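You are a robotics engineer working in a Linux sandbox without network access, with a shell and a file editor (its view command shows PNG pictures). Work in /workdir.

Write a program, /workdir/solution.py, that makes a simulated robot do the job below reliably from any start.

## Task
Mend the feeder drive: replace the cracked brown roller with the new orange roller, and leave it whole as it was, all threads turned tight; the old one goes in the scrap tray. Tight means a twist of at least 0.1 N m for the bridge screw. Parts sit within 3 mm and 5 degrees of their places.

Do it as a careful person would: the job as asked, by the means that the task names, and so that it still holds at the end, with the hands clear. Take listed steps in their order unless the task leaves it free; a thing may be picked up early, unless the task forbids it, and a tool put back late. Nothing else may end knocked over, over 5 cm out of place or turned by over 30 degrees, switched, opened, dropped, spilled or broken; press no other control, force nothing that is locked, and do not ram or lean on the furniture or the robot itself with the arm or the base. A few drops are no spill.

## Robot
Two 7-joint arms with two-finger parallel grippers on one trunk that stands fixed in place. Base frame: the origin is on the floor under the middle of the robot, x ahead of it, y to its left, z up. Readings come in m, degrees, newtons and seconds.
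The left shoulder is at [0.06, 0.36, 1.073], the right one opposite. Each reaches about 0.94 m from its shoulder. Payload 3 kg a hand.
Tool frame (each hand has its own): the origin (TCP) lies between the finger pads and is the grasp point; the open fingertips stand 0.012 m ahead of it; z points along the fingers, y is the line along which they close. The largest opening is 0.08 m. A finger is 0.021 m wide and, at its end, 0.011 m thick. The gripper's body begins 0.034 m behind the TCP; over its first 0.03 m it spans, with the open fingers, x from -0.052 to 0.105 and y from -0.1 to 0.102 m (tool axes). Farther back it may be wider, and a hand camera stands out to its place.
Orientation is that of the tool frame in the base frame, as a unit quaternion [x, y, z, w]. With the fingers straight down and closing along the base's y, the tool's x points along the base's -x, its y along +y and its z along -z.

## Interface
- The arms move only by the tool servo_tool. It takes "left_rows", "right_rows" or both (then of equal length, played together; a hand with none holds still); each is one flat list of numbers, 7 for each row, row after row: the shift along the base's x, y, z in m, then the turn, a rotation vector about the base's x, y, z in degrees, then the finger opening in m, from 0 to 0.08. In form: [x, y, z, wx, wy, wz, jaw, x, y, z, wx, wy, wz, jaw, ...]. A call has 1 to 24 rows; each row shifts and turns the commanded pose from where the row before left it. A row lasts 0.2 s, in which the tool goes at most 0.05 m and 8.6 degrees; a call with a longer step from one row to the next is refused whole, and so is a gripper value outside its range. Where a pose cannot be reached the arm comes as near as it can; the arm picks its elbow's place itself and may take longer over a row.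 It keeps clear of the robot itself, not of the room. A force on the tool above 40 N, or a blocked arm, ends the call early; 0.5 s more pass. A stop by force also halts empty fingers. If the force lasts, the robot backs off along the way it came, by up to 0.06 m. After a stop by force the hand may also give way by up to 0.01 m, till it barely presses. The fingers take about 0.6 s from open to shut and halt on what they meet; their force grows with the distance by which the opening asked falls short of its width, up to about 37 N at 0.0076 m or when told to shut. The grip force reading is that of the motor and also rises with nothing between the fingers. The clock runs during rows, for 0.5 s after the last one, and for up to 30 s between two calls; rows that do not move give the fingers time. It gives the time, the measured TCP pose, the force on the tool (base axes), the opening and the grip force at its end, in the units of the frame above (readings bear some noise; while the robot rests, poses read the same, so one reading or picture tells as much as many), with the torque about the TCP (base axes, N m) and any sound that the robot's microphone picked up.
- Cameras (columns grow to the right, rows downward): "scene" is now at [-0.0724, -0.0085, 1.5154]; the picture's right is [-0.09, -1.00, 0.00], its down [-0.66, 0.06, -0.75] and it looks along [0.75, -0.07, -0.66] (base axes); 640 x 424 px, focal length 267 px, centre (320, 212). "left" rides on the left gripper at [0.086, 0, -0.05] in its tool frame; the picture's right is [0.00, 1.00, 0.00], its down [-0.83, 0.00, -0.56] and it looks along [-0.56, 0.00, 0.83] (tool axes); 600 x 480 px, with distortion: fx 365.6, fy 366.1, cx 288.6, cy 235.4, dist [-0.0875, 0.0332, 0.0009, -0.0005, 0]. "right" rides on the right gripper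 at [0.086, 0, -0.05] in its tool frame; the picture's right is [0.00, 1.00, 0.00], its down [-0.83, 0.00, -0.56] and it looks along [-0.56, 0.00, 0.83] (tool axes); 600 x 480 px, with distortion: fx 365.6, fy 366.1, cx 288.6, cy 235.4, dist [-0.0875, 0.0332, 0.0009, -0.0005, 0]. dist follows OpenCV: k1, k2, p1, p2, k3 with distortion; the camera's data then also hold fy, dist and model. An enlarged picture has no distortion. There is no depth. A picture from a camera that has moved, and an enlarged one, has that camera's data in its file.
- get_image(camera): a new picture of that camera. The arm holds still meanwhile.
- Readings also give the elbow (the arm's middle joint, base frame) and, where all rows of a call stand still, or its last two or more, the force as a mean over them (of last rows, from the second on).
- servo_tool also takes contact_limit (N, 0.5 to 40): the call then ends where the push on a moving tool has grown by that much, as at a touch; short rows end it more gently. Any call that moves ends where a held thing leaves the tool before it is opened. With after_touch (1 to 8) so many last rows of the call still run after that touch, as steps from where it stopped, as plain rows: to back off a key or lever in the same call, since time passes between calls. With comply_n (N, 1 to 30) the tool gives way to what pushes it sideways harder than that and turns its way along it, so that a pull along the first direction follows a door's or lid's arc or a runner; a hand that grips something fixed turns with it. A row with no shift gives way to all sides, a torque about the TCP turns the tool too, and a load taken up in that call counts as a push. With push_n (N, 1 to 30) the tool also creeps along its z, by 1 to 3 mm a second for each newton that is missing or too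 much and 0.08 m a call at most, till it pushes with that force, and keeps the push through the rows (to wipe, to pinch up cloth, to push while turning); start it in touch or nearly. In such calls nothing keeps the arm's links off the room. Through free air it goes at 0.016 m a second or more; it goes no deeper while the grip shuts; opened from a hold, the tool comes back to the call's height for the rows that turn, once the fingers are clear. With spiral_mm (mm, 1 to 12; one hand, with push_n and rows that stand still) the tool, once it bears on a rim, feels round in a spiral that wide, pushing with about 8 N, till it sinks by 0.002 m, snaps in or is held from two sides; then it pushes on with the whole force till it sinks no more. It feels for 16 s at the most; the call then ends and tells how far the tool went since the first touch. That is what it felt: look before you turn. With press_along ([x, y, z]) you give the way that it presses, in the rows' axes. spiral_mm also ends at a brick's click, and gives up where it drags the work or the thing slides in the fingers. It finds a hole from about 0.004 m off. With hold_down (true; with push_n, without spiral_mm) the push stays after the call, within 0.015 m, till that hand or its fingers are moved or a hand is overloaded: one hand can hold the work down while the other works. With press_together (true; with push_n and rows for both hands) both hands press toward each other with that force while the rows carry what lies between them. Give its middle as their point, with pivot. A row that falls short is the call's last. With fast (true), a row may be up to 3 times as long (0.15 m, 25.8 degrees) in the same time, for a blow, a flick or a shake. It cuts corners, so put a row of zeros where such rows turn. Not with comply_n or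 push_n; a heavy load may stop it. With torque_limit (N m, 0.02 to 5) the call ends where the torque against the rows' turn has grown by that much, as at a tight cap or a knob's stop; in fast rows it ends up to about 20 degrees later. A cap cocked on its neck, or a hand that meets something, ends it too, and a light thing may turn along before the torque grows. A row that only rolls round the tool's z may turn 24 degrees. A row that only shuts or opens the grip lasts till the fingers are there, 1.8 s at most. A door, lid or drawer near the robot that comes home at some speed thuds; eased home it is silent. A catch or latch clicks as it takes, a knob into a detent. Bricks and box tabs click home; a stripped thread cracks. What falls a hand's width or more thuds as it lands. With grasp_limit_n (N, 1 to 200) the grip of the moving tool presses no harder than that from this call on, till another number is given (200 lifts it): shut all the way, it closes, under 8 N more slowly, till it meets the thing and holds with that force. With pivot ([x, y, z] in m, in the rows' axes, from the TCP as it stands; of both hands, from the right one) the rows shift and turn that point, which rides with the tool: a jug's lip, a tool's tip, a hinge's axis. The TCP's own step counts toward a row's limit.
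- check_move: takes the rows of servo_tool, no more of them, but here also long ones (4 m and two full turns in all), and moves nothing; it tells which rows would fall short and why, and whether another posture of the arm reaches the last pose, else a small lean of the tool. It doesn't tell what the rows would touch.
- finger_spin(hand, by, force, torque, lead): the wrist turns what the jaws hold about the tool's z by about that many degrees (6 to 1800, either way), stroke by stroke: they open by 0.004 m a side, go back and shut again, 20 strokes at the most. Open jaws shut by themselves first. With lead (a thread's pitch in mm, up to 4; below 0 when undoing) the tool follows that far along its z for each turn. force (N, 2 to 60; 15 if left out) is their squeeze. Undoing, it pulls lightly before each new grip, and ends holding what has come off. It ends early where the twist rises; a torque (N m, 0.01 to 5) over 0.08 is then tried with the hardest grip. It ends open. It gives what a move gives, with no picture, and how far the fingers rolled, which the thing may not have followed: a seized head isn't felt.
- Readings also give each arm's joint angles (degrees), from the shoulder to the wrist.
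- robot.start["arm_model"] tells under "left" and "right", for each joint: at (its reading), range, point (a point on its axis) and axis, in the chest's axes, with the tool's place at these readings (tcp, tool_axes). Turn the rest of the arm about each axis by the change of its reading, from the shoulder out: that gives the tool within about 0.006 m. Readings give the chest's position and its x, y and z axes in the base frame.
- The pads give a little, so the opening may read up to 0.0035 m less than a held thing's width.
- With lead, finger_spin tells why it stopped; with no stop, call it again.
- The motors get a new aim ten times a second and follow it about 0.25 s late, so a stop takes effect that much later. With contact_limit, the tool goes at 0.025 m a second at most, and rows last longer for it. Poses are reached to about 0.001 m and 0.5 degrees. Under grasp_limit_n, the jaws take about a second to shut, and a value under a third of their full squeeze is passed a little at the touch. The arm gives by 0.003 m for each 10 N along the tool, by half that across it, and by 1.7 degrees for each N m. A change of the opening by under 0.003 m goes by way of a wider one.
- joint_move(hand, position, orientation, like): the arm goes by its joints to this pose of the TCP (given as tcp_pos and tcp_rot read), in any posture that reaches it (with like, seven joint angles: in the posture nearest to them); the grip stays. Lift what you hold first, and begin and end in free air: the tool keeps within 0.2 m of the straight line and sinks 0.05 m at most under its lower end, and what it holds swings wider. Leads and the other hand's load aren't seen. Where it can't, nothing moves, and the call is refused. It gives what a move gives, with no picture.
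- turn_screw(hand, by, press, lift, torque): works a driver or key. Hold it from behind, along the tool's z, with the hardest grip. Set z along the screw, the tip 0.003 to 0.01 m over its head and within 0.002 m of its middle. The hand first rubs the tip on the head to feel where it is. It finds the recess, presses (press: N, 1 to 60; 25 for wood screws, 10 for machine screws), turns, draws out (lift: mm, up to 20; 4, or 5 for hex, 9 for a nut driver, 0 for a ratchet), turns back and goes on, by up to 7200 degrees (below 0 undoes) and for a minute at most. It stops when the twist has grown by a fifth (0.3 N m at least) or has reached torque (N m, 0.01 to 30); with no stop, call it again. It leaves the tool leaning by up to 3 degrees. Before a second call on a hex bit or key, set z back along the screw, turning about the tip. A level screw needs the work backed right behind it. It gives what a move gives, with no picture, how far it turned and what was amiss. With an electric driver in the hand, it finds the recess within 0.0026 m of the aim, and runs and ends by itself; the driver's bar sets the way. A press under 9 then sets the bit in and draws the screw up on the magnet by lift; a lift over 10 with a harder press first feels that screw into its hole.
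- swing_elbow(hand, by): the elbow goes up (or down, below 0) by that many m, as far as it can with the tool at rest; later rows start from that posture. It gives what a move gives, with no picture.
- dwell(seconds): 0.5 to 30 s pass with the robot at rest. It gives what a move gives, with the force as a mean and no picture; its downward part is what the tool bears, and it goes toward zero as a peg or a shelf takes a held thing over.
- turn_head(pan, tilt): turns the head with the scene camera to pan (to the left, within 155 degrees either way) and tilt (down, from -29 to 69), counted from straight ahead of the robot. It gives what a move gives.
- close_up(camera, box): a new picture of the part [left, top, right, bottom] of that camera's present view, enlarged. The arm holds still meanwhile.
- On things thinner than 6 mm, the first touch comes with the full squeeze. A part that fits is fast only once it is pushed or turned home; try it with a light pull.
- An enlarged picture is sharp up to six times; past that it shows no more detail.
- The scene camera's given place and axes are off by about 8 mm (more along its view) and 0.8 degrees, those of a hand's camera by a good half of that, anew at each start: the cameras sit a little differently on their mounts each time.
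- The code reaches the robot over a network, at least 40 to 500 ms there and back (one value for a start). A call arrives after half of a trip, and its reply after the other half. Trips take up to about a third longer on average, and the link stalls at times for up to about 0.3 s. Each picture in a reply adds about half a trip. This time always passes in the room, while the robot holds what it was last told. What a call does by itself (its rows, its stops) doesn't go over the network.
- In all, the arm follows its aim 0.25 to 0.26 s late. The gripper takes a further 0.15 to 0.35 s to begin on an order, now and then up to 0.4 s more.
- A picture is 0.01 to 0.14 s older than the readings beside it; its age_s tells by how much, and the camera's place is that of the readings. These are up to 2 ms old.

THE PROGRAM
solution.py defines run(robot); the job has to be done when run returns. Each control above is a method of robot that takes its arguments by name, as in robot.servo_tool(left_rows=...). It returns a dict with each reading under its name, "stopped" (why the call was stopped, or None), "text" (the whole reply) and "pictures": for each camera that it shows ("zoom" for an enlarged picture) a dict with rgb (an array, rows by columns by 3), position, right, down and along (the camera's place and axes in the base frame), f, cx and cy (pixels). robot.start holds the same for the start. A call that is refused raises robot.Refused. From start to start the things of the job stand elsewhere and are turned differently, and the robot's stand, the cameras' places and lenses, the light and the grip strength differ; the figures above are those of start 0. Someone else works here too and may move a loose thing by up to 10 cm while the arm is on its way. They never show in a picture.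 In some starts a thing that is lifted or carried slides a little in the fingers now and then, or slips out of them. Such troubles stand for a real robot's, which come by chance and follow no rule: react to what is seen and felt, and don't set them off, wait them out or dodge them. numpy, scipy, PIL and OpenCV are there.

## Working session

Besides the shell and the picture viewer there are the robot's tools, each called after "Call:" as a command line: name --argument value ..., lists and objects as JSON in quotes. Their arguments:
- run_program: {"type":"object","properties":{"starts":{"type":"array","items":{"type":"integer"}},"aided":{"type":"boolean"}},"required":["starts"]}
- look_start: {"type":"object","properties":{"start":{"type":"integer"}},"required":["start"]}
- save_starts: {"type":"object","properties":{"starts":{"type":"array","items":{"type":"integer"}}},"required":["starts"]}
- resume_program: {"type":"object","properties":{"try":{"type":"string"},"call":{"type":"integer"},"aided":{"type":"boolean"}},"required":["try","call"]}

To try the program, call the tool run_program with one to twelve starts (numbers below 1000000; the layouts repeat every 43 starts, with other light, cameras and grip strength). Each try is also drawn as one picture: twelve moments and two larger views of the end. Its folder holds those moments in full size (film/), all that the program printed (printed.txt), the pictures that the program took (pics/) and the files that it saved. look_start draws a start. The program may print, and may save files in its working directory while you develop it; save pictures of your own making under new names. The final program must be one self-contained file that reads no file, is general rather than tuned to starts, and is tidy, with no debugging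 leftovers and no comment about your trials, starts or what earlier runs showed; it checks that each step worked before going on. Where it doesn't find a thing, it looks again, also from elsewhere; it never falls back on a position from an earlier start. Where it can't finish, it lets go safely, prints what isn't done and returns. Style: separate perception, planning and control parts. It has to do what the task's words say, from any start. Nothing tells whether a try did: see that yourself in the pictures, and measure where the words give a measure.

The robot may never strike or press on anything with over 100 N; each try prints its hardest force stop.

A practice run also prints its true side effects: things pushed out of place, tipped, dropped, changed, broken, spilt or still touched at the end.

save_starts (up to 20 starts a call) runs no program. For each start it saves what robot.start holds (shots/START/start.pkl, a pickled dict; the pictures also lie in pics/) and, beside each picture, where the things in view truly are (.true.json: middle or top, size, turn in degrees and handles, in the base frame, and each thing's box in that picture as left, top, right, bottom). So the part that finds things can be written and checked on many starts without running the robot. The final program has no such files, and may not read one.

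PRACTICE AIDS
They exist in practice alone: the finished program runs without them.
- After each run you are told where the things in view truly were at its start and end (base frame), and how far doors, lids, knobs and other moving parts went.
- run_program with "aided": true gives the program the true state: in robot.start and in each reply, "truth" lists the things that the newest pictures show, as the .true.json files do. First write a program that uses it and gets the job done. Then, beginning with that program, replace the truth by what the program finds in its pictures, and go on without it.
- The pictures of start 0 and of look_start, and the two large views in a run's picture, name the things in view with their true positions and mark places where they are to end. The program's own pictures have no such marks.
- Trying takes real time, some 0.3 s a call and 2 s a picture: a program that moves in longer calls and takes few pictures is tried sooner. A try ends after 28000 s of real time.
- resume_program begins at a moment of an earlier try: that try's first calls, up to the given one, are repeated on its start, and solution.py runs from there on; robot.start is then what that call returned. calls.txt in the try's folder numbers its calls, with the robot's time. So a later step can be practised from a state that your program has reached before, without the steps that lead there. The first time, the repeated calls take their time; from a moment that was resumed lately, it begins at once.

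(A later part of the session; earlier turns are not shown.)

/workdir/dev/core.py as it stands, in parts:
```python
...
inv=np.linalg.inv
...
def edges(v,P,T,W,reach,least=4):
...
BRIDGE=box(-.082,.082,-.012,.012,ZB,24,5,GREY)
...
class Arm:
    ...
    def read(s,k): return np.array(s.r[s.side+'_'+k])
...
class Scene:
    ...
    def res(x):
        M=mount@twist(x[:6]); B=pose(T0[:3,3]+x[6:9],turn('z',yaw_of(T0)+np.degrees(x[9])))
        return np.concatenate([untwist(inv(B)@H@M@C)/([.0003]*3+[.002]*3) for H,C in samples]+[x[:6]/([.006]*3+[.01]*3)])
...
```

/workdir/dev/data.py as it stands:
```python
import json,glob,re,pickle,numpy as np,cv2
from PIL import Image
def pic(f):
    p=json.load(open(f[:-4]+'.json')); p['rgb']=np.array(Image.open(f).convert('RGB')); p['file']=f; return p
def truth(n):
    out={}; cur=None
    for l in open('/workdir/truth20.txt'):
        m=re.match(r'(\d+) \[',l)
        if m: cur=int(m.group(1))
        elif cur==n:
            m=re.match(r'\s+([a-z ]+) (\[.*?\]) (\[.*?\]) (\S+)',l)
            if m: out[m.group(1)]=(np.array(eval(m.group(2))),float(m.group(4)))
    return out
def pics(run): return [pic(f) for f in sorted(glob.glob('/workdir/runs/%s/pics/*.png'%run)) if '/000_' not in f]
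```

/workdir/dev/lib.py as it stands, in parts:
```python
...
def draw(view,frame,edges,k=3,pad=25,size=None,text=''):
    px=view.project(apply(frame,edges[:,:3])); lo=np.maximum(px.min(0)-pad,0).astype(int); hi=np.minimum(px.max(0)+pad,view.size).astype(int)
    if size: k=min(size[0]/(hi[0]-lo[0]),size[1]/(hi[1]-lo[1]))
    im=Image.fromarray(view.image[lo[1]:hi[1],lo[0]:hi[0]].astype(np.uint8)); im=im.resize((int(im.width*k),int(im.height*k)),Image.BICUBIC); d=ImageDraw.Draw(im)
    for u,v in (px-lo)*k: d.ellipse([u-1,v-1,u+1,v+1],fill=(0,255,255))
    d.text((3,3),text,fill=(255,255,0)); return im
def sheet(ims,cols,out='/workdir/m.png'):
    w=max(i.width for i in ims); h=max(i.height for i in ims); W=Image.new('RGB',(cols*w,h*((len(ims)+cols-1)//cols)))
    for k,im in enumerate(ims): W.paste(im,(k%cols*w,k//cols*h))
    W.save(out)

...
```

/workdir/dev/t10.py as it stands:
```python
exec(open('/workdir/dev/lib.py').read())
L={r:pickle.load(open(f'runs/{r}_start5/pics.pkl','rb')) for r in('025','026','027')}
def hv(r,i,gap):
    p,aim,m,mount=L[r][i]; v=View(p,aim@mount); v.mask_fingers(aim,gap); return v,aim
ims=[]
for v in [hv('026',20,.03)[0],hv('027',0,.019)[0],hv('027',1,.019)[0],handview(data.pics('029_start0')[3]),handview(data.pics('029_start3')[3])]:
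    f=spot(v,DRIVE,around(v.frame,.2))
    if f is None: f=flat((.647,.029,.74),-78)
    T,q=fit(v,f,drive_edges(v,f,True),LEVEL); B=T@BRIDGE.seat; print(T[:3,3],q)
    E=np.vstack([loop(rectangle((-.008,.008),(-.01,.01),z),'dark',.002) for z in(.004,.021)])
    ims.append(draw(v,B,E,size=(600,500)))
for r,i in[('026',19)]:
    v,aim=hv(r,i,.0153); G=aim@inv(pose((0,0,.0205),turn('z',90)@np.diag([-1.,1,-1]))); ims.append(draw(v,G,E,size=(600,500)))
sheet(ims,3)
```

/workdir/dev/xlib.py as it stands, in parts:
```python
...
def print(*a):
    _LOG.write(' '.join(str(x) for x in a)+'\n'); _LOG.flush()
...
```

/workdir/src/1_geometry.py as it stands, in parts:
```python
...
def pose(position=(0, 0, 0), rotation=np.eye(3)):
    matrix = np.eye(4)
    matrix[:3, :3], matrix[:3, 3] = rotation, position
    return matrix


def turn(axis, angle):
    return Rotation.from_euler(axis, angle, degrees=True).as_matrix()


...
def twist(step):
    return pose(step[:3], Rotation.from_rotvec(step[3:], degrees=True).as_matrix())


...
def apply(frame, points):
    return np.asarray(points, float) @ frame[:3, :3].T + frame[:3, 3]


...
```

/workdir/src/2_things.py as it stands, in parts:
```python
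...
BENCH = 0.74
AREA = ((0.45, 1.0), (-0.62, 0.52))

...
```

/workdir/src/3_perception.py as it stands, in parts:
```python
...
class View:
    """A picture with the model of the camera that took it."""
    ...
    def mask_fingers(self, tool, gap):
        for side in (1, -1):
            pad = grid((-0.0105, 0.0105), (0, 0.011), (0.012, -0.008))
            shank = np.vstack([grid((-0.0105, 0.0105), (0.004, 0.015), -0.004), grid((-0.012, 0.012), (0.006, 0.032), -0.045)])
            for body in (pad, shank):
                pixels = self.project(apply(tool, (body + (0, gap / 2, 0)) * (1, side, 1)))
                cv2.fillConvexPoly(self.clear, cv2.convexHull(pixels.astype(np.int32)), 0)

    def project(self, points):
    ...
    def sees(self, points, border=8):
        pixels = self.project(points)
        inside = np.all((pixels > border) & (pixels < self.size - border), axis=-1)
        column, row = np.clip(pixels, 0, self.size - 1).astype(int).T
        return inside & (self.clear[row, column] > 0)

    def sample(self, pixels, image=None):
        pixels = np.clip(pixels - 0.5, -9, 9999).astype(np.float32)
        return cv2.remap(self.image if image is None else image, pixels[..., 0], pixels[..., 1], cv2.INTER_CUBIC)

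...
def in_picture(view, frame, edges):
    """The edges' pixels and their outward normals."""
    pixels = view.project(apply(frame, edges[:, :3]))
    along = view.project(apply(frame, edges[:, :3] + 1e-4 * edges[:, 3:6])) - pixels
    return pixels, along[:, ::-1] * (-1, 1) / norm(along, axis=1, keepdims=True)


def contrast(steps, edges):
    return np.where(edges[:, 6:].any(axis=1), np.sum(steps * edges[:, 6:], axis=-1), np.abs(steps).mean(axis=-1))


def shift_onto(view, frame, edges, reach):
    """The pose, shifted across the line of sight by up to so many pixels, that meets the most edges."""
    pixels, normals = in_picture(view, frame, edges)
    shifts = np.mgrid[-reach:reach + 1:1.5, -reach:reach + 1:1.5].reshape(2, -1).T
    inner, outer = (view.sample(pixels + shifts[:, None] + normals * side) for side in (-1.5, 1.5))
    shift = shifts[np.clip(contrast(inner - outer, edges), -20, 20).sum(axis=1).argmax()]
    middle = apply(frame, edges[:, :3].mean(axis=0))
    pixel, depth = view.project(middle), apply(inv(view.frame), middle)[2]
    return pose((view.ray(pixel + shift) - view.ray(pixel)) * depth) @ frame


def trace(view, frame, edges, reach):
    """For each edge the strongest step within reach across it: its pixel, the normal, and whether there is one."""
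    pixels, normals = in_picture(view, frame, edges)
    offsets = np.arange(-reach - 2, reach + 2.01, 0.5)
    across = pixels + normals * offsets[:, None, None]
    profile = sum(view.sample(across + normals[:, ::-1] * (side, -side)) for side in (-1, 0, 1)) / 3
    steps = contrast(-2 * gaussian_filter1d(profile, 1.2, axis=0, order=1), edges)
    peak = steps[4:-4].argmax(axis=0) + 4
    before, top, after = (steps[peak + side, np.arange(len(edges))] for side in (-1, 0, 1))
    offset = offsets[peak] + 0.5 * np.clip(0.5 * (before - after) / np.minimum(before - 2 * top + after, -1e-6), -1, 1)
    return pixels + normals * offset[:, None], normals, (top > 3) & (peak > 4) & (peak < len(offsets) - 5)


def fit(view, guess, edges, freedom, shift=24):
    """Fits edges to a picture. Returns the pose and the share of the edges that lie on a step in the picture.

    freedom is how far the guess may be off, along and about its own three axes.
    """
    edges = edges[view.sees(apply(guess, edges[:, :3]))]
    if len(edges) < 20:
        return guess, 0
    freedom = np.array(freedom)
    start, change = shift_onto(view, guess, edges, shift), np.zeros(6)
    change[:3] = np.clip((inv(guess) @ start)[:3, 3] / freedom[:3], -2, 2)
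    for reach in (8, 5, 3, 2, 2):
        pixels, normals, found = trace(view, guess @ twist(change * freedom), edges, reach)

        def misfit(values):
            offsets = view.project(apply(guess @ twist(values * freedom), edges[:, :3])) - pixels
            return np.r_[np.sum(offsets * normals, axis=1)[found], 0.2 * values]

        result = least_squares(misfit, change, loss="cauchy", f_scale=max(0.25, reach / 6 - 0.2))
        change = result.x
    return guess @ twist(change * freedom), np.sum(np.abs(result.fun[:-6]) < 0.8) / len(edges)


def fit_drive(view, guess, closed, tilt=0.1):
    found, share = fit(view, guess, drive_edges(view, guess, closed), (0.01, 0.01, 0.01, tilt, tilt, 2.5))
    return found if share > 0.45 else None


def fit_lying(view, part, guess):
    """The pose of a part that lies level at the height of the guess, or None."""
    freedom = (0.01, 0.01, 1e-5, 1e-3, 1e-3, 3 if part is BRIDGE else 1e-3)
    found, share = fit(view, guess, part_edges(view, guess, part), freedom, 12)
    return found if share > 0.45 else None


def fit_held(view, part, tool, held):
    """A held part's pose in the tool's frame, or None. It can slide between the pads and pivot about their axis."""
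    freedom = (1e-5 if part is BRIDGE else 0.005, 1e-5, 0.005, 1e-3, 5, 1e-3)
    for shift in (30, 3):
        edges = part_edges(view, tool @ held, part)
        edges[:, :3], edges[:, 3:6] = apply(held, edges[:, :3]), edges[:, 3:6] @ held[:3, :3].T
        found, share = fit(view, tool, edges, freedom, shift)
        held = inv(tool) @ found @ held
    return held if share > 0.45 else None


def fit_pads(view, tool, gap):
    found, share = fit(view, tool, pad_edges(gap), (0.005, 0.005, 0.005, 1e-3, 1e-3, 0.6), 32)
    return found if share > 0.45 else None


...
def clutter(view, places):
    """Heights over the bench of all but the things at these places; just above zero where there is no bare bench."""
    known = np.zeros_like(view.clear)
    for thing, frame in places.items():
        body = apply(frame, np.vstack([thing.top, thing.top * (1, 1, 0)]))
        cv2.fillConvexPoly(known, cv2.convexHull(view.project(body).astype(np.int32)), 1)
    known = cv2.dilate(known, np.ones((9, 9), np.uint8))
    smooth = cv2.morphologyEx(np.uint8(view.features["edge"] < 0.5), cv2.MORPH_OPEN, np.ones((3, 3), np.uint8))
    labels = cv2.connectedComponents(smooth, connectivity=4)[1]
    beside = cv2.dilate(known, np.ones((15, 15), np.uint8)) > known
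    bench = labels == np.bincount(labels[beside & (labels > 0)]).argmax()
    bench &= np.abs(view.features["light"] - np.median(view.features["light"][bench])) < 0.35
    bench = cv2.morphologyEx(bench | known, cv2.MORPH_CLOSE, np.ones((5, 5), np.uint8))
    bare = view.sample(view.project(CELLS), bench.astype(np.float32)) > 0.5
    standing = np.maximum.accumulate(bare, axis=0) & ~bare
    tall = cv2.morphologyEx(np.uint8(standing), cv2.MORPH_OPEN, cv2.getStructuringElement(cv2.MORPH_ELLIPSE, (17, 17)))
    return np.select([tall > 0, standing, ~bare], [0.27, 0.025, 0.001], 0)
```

View /workdir/m.png

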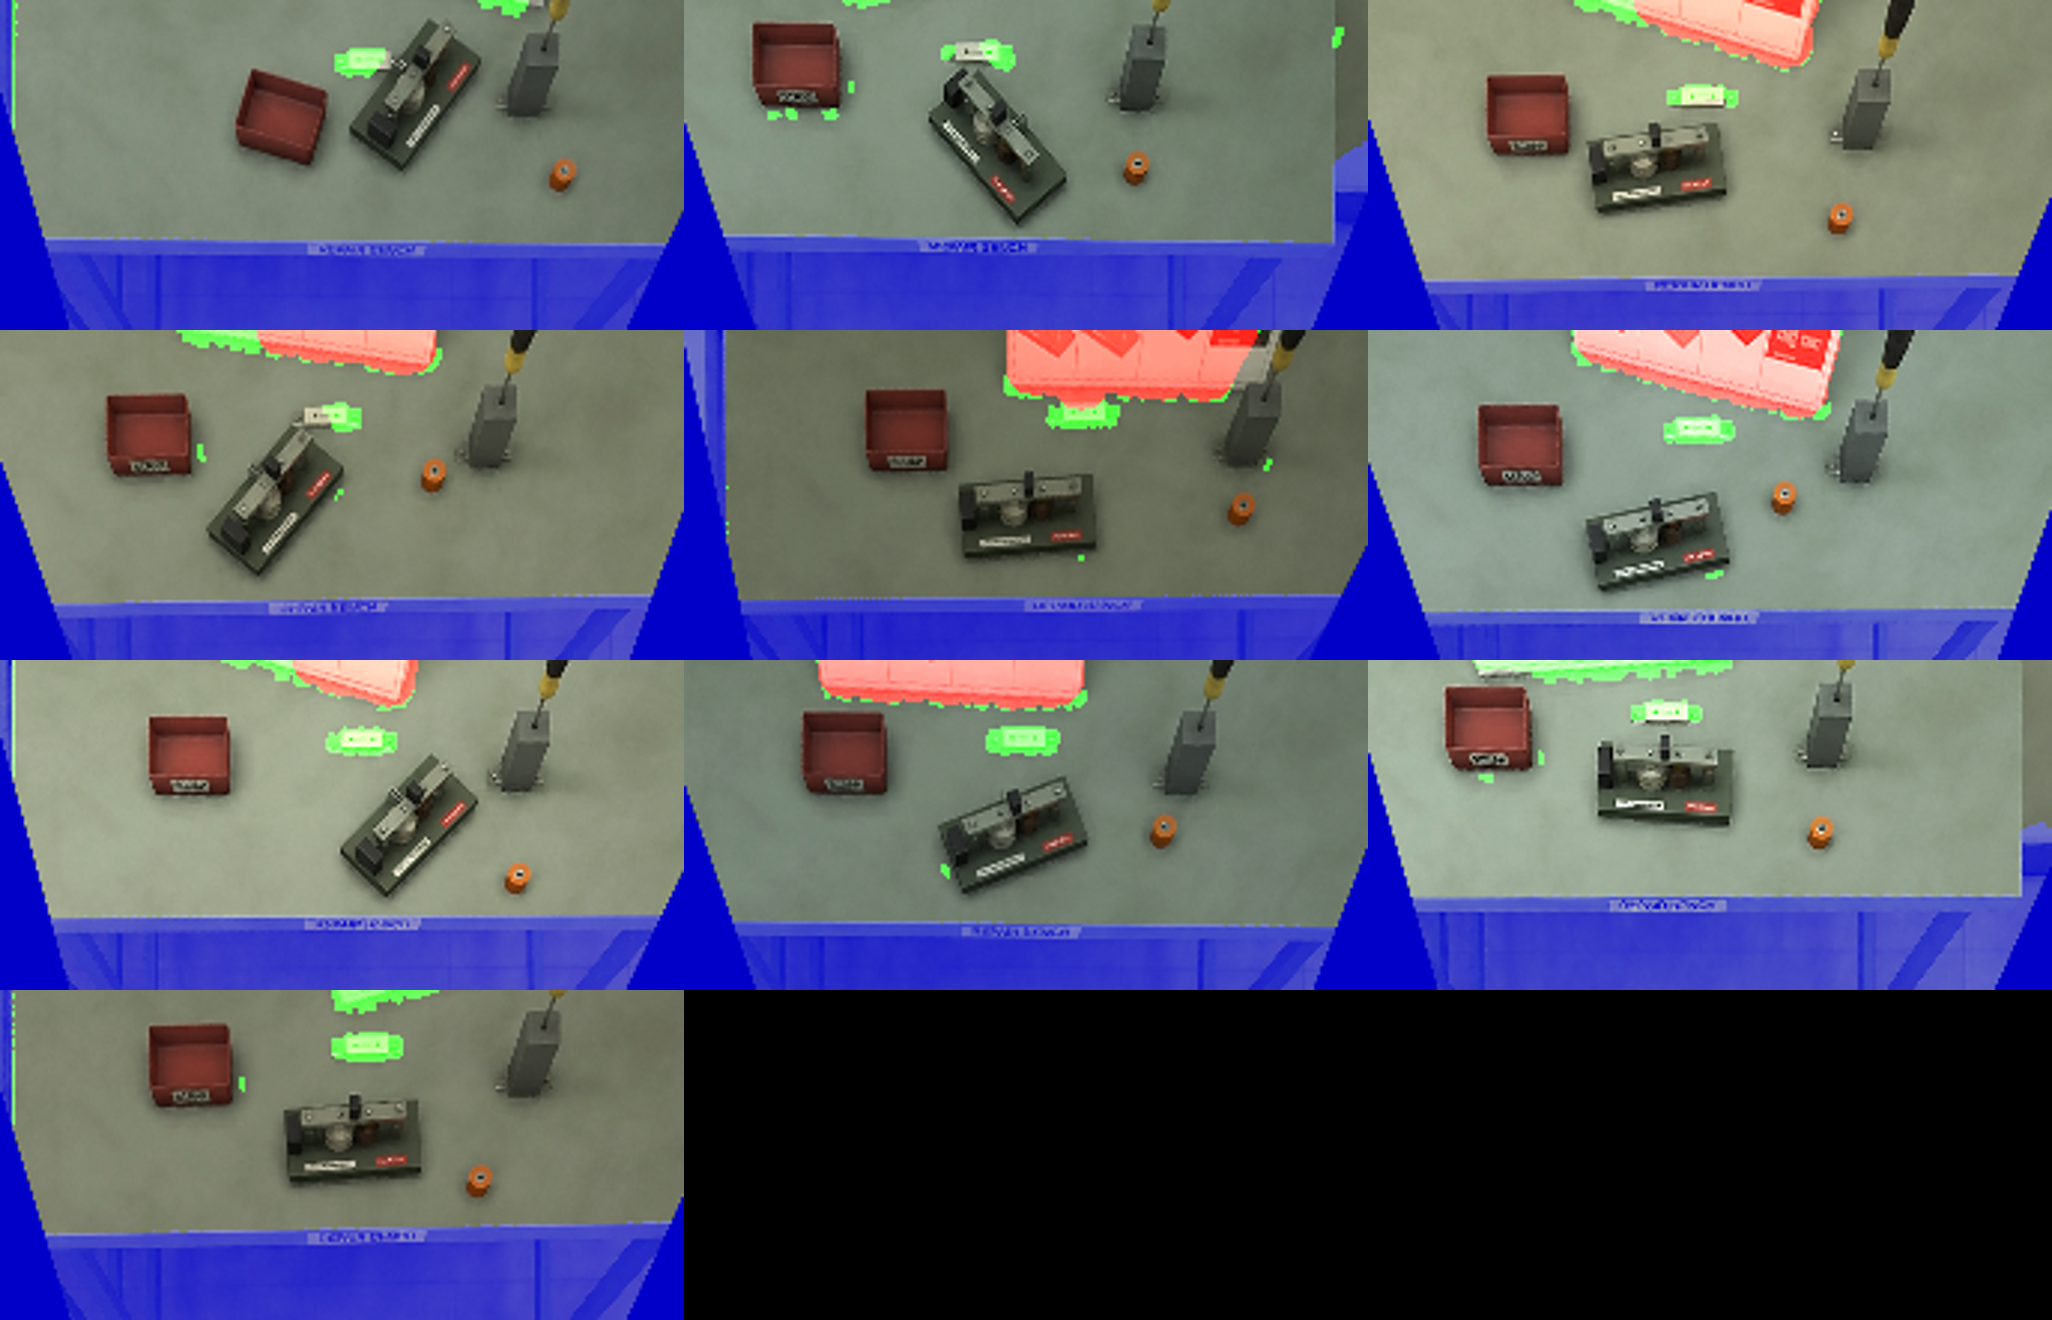

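```bash
cd /workdir && python3 - <<'EOF'
s=open('src/3_perception.py').read()
a=s.index("    for reach in (8, 5, 3, 2, 2):"); b=s.index("def fit_drive")
s=s[:a]+'''    for reach in (8, 5, 3, 2, 2):
        pixels, normals, found = trace(view, guess @ twist(change * freedom), edges, reach)
        scale = max(0.25, reach / 6 - 0.2)

        def distances(values):
            offsets = view.project(apply(guess @ twist(values * freedom), edges[:, :3])) - pixels
            return np.sum(offsets * normals, axis=1)[found]

        def misfit(values):
            apart = distances(values) / scale
            return np.r_[np.sign(apart) * np.sqrt(np.log1p(apart ** 2)), values]

        change = least_squares(misfit, change, method="lm").x
    return guess @ twist(change * freedom), np.sum(np.abs(distances(change)) < 0.8) / len(edges)


'''+s[b:]
s=s.replace("known = cv2.dilate(known, np.ones((9, 9), np.uint8))","known = cv2.dilate(known, np.ones((13, 13), np.uint8))")
s=s.replace("    standing = np.maximum.accumulate(bare, axis=0) & ~bare\n","    standing = np.uint8(np.maximum.accumulate(bare, axis=0) & ~bare)\n    standing = cv2.morphologyEx(standing, cv2.MORPH_OPEN, np.ones((3, 3), np.uint8))\n")
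s=s.replace("cv2.morphologyEx(np.uint8(standing), cv2","cv2.morphologyEx(standing, cv2").replace("[tall > 0, standing, ~bare]","[tall > 0, standing > 0, ~bare]")
open('src/3_perception.py','w').write(s)
s=open('src/2_things.py').read()
s=s.replace("AREA = ((0.45, 1.0), (-0.62, 0.52))","AREA = ((0.45, 1.1), (-0.62, 0.52))")
open('src/2_things.py','w').write(s)
EOF
python3 dev/t11.py; python3 dev/t10.py; grep -h -o "left the tool.\{0,200\}" -r runs/019_start5/log.txt | head; grep -B3 -A3 "left the tool" runs/019_start5/log.txt | cut -c1-400; cat runs/026_start5/log.txt | cut -c1-330 | head -60
```

```text
025 2 spacer [-0.   1.2 -1.2] 0.1 | [-0.   1.2 -1.2] 0.1 | [-0.   1.2 -1.2] 0.1 | [-0.   1.2 -1.2] 0.1
026 3 new roller [ 0.   0.5 -1.1] -0.2 | [ 0.   0.5 -1.1] -0.2 | [ 0.   0.5 -1.1] -0.2 | [ 0.   0.5 -1.1] -0.2
026 14 bridge None | None | None | None
026 16 bridge None | None | None | None
026 17 bridge None | None | None | None
026 19 bridge None | None | None | [-0.  -5.3  1. ] -14.2
[ 0.633  -0.3029  0.74  ] -89.99999999999999 0.92855453
[ 0.6279 -0.3026  0.7465] -89.83561914410176 0.5524193548387096
left the tool; the commanded pose is now the measured one
r go t=189.4 [631.6  96.8 983.8] ang [  1.2  -1.  -54.8] F [-0.5  0.7 -0.9] M [-0.01  0.01 -0.01] gap 0.0285 39.1 
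   drive [645.43  28.8  744.34] -78.32 0.81
r go t=190.4 [631.8  97.2 980.7] ang [  1.2  -1.  -55.4] F [-0.1  0.4 -1. ] M [-0.02 -0.02  0.03] gap 0.0285 38.7 
r roll t=194.1 [631.5  97.3 969.9] ang [ -1.1   1.4 103.4] F [-0.5  0.4  0.1] M [ 0.01 -0.01  0.  ] gap 0.0002 28.7 stopped in row 12 (right hand): the held thing left the tool; the commanded pose is now the measured one
   in [-70.1  -0.6  45.9]
       bridge screw [0.631, 0.097, 0.793] 44.0 0 [0.787, 0.8]
       bridge screw [0.665, -0.039, 0.793] -38.0 0 [0.787, 0.8]
r go t=202.9 [650.7   7.2 825.7] ang [ 0.   0.  78.2] F [0.2 0.4 0.3] M [-0.01  0.01  0.  ] gap 0.035 39.4 
   drive [647.01  28.32 740.6 ] -77.49 0.72
r go t=204.0 [653.8   3.8 815.1] ang [-0.1  0.1 77.8] F [ 0.4 -0.2 -0.1] M [ 0.03  0.03 -0.01] gap 0.035 38.7 
r go t=205.4 [652.7   3.3 811.9] ang [-0.1 -0.1 77.8] F [ 0.8  0.2 -0.2] M [0.04 0.01 0.01] gap 0.035 38.7 stopped in row 4 (right hand): the force on the tool changed by as much as was asked
   off (0.003, 0)
       feeder drive base [0.646, 0.028, 0.767] -77.0 0 [0.74, 0.795]
       new orange roller [0.653, 0.004, 0.804] 53.0 0 [0.795, 0.813]
r go t=206.2 [653.1   3.9 822.2] ang [-0.2  0.  77.8] F [-0.6  1.2  0.1] M [ 0.   -0.01 -0.01] gap 0.035 39.1 
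r go t=207.6 [650.9   7.2 827. ] ang [-0.1 -0.1 77.8] F [ 0.2 -0.3 -0.3] M [ 0.01 -0.02 -0.01] gap 0.035 38.8 
   drive [646.54  28.57 738.58] -77.4 0.75
r go t=208.7 [651.7   6.4 815.2] ang [ 0.2 -0.  78.2] F [0.3 0.5 0.5] M [-0.04 -0.01  0.01] gap 0.035 38.9 
r go t=210.9 [652.    5.9 803.4] ang [ 0.3  0.1 78.2] F [-0.1  3.4  1.2] M [ 0.07 -0.01 -0.04] gap 0.035 39.3 
   off (0.002, 0)
       feeder drive base [0.646, 0.028, 0.767] -77.0 0 [0.74, 0.795]
       new orange roller [0.651, 0.006, 0.796] 54.0 1 [0.786, 0.805]
r go t=211.9 [651.1   4.3 814.1] ang [ 0.2 -0.  78.2] F [-0.7 -1.1 -0.3] M [-0.01  0.02  0.  ] gap 0.035 38.9 
r go t=213.3 [652.1   7.7 825.1] ang [ 0.2 -0.  78.2] F [-0.2 -0.1 -0.4] M [0.   0.05 0.01] gap 0.035 39.0 
   drive [645.56  27.92 739.06] -77.47 0.7
r go t=214.5 [651.5   8.3 814.9] ang [-0.3 -0.2 77.7] F [ 0.4 -0.2 -1.2] M [-0.04  0.01  0.02] gap 0.035 38.8 
r go t=215.9 [650.3   8.2 812.4] ang [-0.3 -0.2 77.7] F [-1.2  0.8 -0.2] M [-0.02 -0.01 -0.04] gap 0.035 38.8 stopped in row 4 (right hand): the force on the tool changed by as much as was asked
   off (-0.002, 0)
       feeder drive base [0.646, 0.028, 0.767] -77.0 0 [0.74, 0.795]
       new orange roller [0.651, 0.009, 0.804] 53.0 0 [0.795, 0.813]
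r go t=216.7 [651.5   9.1 823.5] ang [-0.3 -0.2 77.7] F [0.2 0.4 0.3] M [-0.02 -0.01 -0.03] gap 0.035 39.1 
r go t=218.2 [648.6   5.3 824.9] ang [ 0.2  0.1 78.1] F [ 0.1 -0.3 -0.8] M [-0.01 -0.02 -0.01] gap 0.035 38.6 
   drive [647.48  29.1  739.38] -77.48 0.75
r go t=219.3 [653.2   6.1 815.3] ang [ 0.1  0.2 78.1] F [ 0.3  0.8 -0.9] M [-0.02 -0.01  0.01] gap 0.035 39.0 
r go t=220.7 [652.4   6.7 811.6] ang [ 0.2  0.1 78.1] F [-0.1  0.4 -0.1] M [-0.03  0.   -0.02] gap 0.035 39.1 stopped in row 4 (right hand): the force on the tool changed by as much as was asked
   off (0, 0.002)
       feeder drive base [0.646, 0.028, 0.767] -77.0 0 [0.74, 0.795]
       new orange roller [0.653, 0.007, 0.804] 53.0 0 [0.795, 0.813]
r go t=221.5 [653.3   6.5 824.4] ang [ 0.2  0.1 78.1] F [-0.4 -0.2  0.1] M [0.01 0.   0.  ] gap 0.035 39.0 
r go t=222.9 [652.7   8.2 824.2] ang [-0.3  0.2 78.1] F [ 0.3 -0.6  0. ] M [0.01 0.   0.01] gap 0.035 39.0 
   drive [645.54  28.38 740.7 ] -77.4 0.7
r go t=224.0 [651.8   8.  814.9] ang [ 0.3 -0.4 78.1] F [0.  0.7 0. ] M [ 0.02  0.02 -0.02] gap 0.035 39.5 
r go t=225.4 [652.    7.7 811.5] ang [ 0.1 -0.3 78.1] F [-1.7  0.7 -0.1] M [-0.04  0.01 -0.01] gap 0.035 38.9 stopped in row 4 (right hand): the force on the tool changed by as much as was asked
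   off (0, 0.001)
       feeder drive base [0.646, 0.028, 0.767] -77.0 0 [0.74, 0.795]
       new orange roller [0.652, 0.007, 0.802] 53.0 1 [0.793, 0.812]
r go t=226.4 [652.7   7.6 822.9] ang [ 0.3 -0.4 78.1] F [1.2 0.3 0.1] M [ 0.03  0.04 -0.02] gap 0.035 39.5 
r go t=227.8 [649.6   6.9 825.3] ang [-0.3  0.2 77.6] F [ 0.7  1.  -0.4] M [-0.01  0.03  0.04] gap 0.035 39.1 
   drive [647.28  29.26 740.3 ] -77.47 0.71
r go t=228.9 [650.6   7.4 814.9] ang [ 0.3  0.2 78.1] F [-0.5  0.1  0.5] M [-0.02 -0.01  0.01] gap 0.0347 38.9 
r go t=231.1 [650.3   6.6 803.5] ang [ 0.2  0.1 78.1] F [ 0.1 -0.2 -1.5] M [ 0.03  0.   -0.01] gap 0.0347 38.5 
   off (0.001, 0)
       feeder drive base [0.646, 0.028, 0.767] -77.0 0 [0.74, 0.795]
       new orange roller [0.651, 0.006, 0.795] 53.0 0 [0.786, 0.804]
r go t=231.9 [651.1   5.4 813.4] ang [ 0.2  0.1 78.1] F [ 0.2  0.  -1.1] M [0.04 0.02 0.01] gap 0.0347 38.4 
r go t=233.3 [651.9   9.2 825. ] ang [-0.2 -0.1 78.1] F [0.  0.3 0.3] M [ 0.02  0.   -0.01] gap 0.0347 39.0 
   drive [646.45  28.34 738.77] -77.39 0.71
r go t=234.4 [650.9   6.4 815.1] ang [ 0.2  0.1 78.1] F [-0.4  0.4 -0.4] M [-0.02  0.    0.03] gap 0.0347 38.8 
r go t=235.6 [652.2   6.9 810.6] ang [ 0.2  0.1 78.1] F [-1.1  0.4 -1.3] M [-0.01  0.02 -0.03] gap 0.0347 39.7 stopped in row 3 (right hand): the force on the tool changed by as much as was asked
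r grip t=237.0 [652.2   6.9 810.7] ang [ 0.2  0.1 78.1] F [-0.3  0.2  1.1] M [-0.03 -0.02 -0.01] gap 0.0456 0.1 
r go t=238.6 [652.2   5.8 871.2] ang [ 0.2  0.1 78.1] F [-0.4  0.   0. ] M [ 0.    0.01 -0.01] gap 0.0456 0.1 
       feeder drive base [0.646, 0.028, 0.767] -77.0 0 [0.74, 0.795]
       new orange roller [0.652, 0.006, 0.768] 51.0 0 [0.759, 0.777]
r go t=242.0 [ 628.6 -149.5  829.9] ang [ 0.   0.1 -0.2] F [0.8 0.2 0. ] M [ 0.   -0.02  0.  ] gap 0.0317 0.1 
r go t=244.0 [ 629.1 -150.   754.3] ang [ 0.   0.1 -0.1] F [0.2 0.3 0.4] M [-0.01 -0.02  0.  ] gap 0.0317 0.0 
r grip t=245.5 [ 629.  -150.   754.3] ang [ 0.   0.1 -0.1] F [0.1 0.6 0.7] M [ 0.   -0.01  0.  ] gap 0.0189 38.6 
r go t=247.1 [ 629.5 -152.   831.8] ang [ 0.   0.1 -0.1] F [-0.2 -0.2  0.1] M [ 0.02  0.02 -0.02] gap 0.0189 38.9 Traceback (most recent call last):
  File "/workdir/dev/t10.py", line 9, in <module>
    T,q=fit(v,f,drive_edges(v,f,True),LEVEL); B=T@BRIDGE.seat; print(T[:3,3],q)
                                      ^^^^^
NameError: name 'LEVEL' is not defined
```

```bash
cd /workdir && python3 - <<'EOF'
s=open('src/3_perception.py').read()
a=s.index("def shift_onto"); b=s.index("def trace")
s=s[:a]+'''def best_shift(view, frame, edges, freedom):
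    """The shift, along the first two free axes and in units of their freedom, that meets the most edges."""
    pixels, normals = in_picture(view, frame, edges)
    axes = np.flatnonzero(freedom[:3] > 0.001)[:2]
    flows = np.array([in_picture(view, frame @ pose(np.eye(3)[axis] * freedom[axis]), edges)[0] - pixels for axis in axes])
    ranges = [np.linspace(-1, 1, 2 * int(min(30, norm(flow, axis=1).mean() / 1.5)) + 3) for flow in flows]
    shifts = np.stack(np.meshgrid(*ranges), -1).reshape(-1, len(axes))
    inner, outer = (view.sample(pixels + np.tensordot(shifts, flows, 1) + normals * side) for side in (-1.5, 1.5))
    return shifts[np.clip(contrast(inner - outer, edges), -20, 20).sum(axis=1).argmax()] @ np.eye(6)[axes]


'''+s[b:]
a=s.index("    freedom = np.array(freedom)\n"); b=s.index("    for reach in (8, 5")
s=s[:a]+"    freedom = np.array(freedom)\n    change = best_shift(view, guess, edges, freedom)\n"+s[b:]
s=s.replace("def fit(view, guess, edges, freedom, shift=24):","def fit(view, guess, edges, freedom):")
s=s.replace("(0.01, 0.01, 1e-5, 1e-3, 1e-3, 3 if part is BRIDGE else 1e-3)","(0.006, 0.006, 1e-5, 1e-3, 1e-3, 3 if part is BRIDGE else 1e-3)").replace("part), freedom, 12)","part), freedom)")
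s=s.replace("(1e-5 if part is BRIDGE else 0.005, 1e-5, 0.005, 1e-3, 5, 1e-3)\n    for shift in (30, 3):","(1e-5 if part is BRIDGE else 0.008, 1e-5, 0.008, 1e-3, 5, 1e-3)\n    for _ in range(2):").replace("edges, freedom, shift)","edges, freedom)")
s=s.replace("(0.005, 0.005, 0.005, 1e-3, 1e-3, 0.6), 32)","(0.012, 0.012, 0.005, 1e-3, 1e-3, 0.6))")
s=s.replace("(0.01, 0.01, 0.01, tilt, tilt, 2.5)","(0.012, 0.012, 0.01, tilt, tilt, 2.5)")
open('src/3_perception.py','w').write(s)
EOF
cat > dev/t12.py <<'EOF'
exec(open('/workdir/dev/lib.py').read())
L={r:pickle.load(open(f'runs/{r}_start5/pics.pkl','rb')) for r in('025','026','027')}
DOWN=np.diag([-1.,1,-1]); ims=[]
_fit=fit
def fit(view,guess,edges,freedom):
    T,q=_fit(view,guess,edges,freedom); global LAST; LAST=(view,T,edges[view.sees(apply(T,edges[:,:3]))],q); return T,q
def hv(r,i,gap):
    p,aim,m,mount=L[r][i]; v=View(p,aim@mount); v.mask_fingers(aim,gap); return v,aim
for r,i,part in[('025',2,SPACER),('026',3,NEW_ROLLER),('026',14,BRIDGE),('026',16,BRIDGE),('026',17,BRIDGE),('026',19,BRIDGE)]:
    v,aim=hv(r,i,part.width); G=inv(pose((0,0,part.grip),turn('z',90)@DOWN)); res=[]
    for off in([0,0,0,0,0,0],[0,0,-.003,0,0,0],[0,0,.006,0,0,0],[0,0,.003,0,8,0]):
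        T=fit_held(v,part,aim,twist(np.array(off,float))@G)
        if not res and part is BRIDGE: ims.append(draw(*LAST[:3],size=(1500,400),text='%.2f'%LAST[3]))
        if T is None: res.append('None %.2f'%LAST[3]); continue
        D=inv(G)@T; res.append('%s %.1f q%.2f'%(np.round(D[:3,3]*1e3,1),Rotation.from_matrix(D[:3,:3]).as_rotvec(degrees=True)[0],LAST[3]))
    print(r,i,part.name,' | '.join(res))
sheet(ims,1)
EOF
python3 dev/t12.py
```

```text
025 2 spacer [-0.   1.2 -1.2] 0.1 q1.00 | [-0.   1.2 -1.2] 0.1 q1.00 | [-0.   1.2 -1.2] 0.1 q1.00 | [-0.   1.2 -1.2] 0.1 q1.00
026 3 new roller [ 0.   0.5 -1.1] -0.2 q0.98 | [ 0.   0.5 -1.1] -0.2 q0.98 | [ 0.   0.5 -1.1] -0.2 q0.98 | [ 0.   0.5 -1.1] -0.2 q0.98
026 14 bridge None 0.34 | None 0.34 | None 0.34 | None 0.26
026 16 bridge None 0.21 | None 0.21 | None 0.21 | None 0.19
026 17 bridge None 0.22 | None 0.23 | None 0.22 | None 0.22
026 19 bridge None 0.45 | None 0.45 | [-0.  -0.1  0.3] -0.2 q0.45 | [-0.  -5.3  0.9] -14.2 q0.51
```

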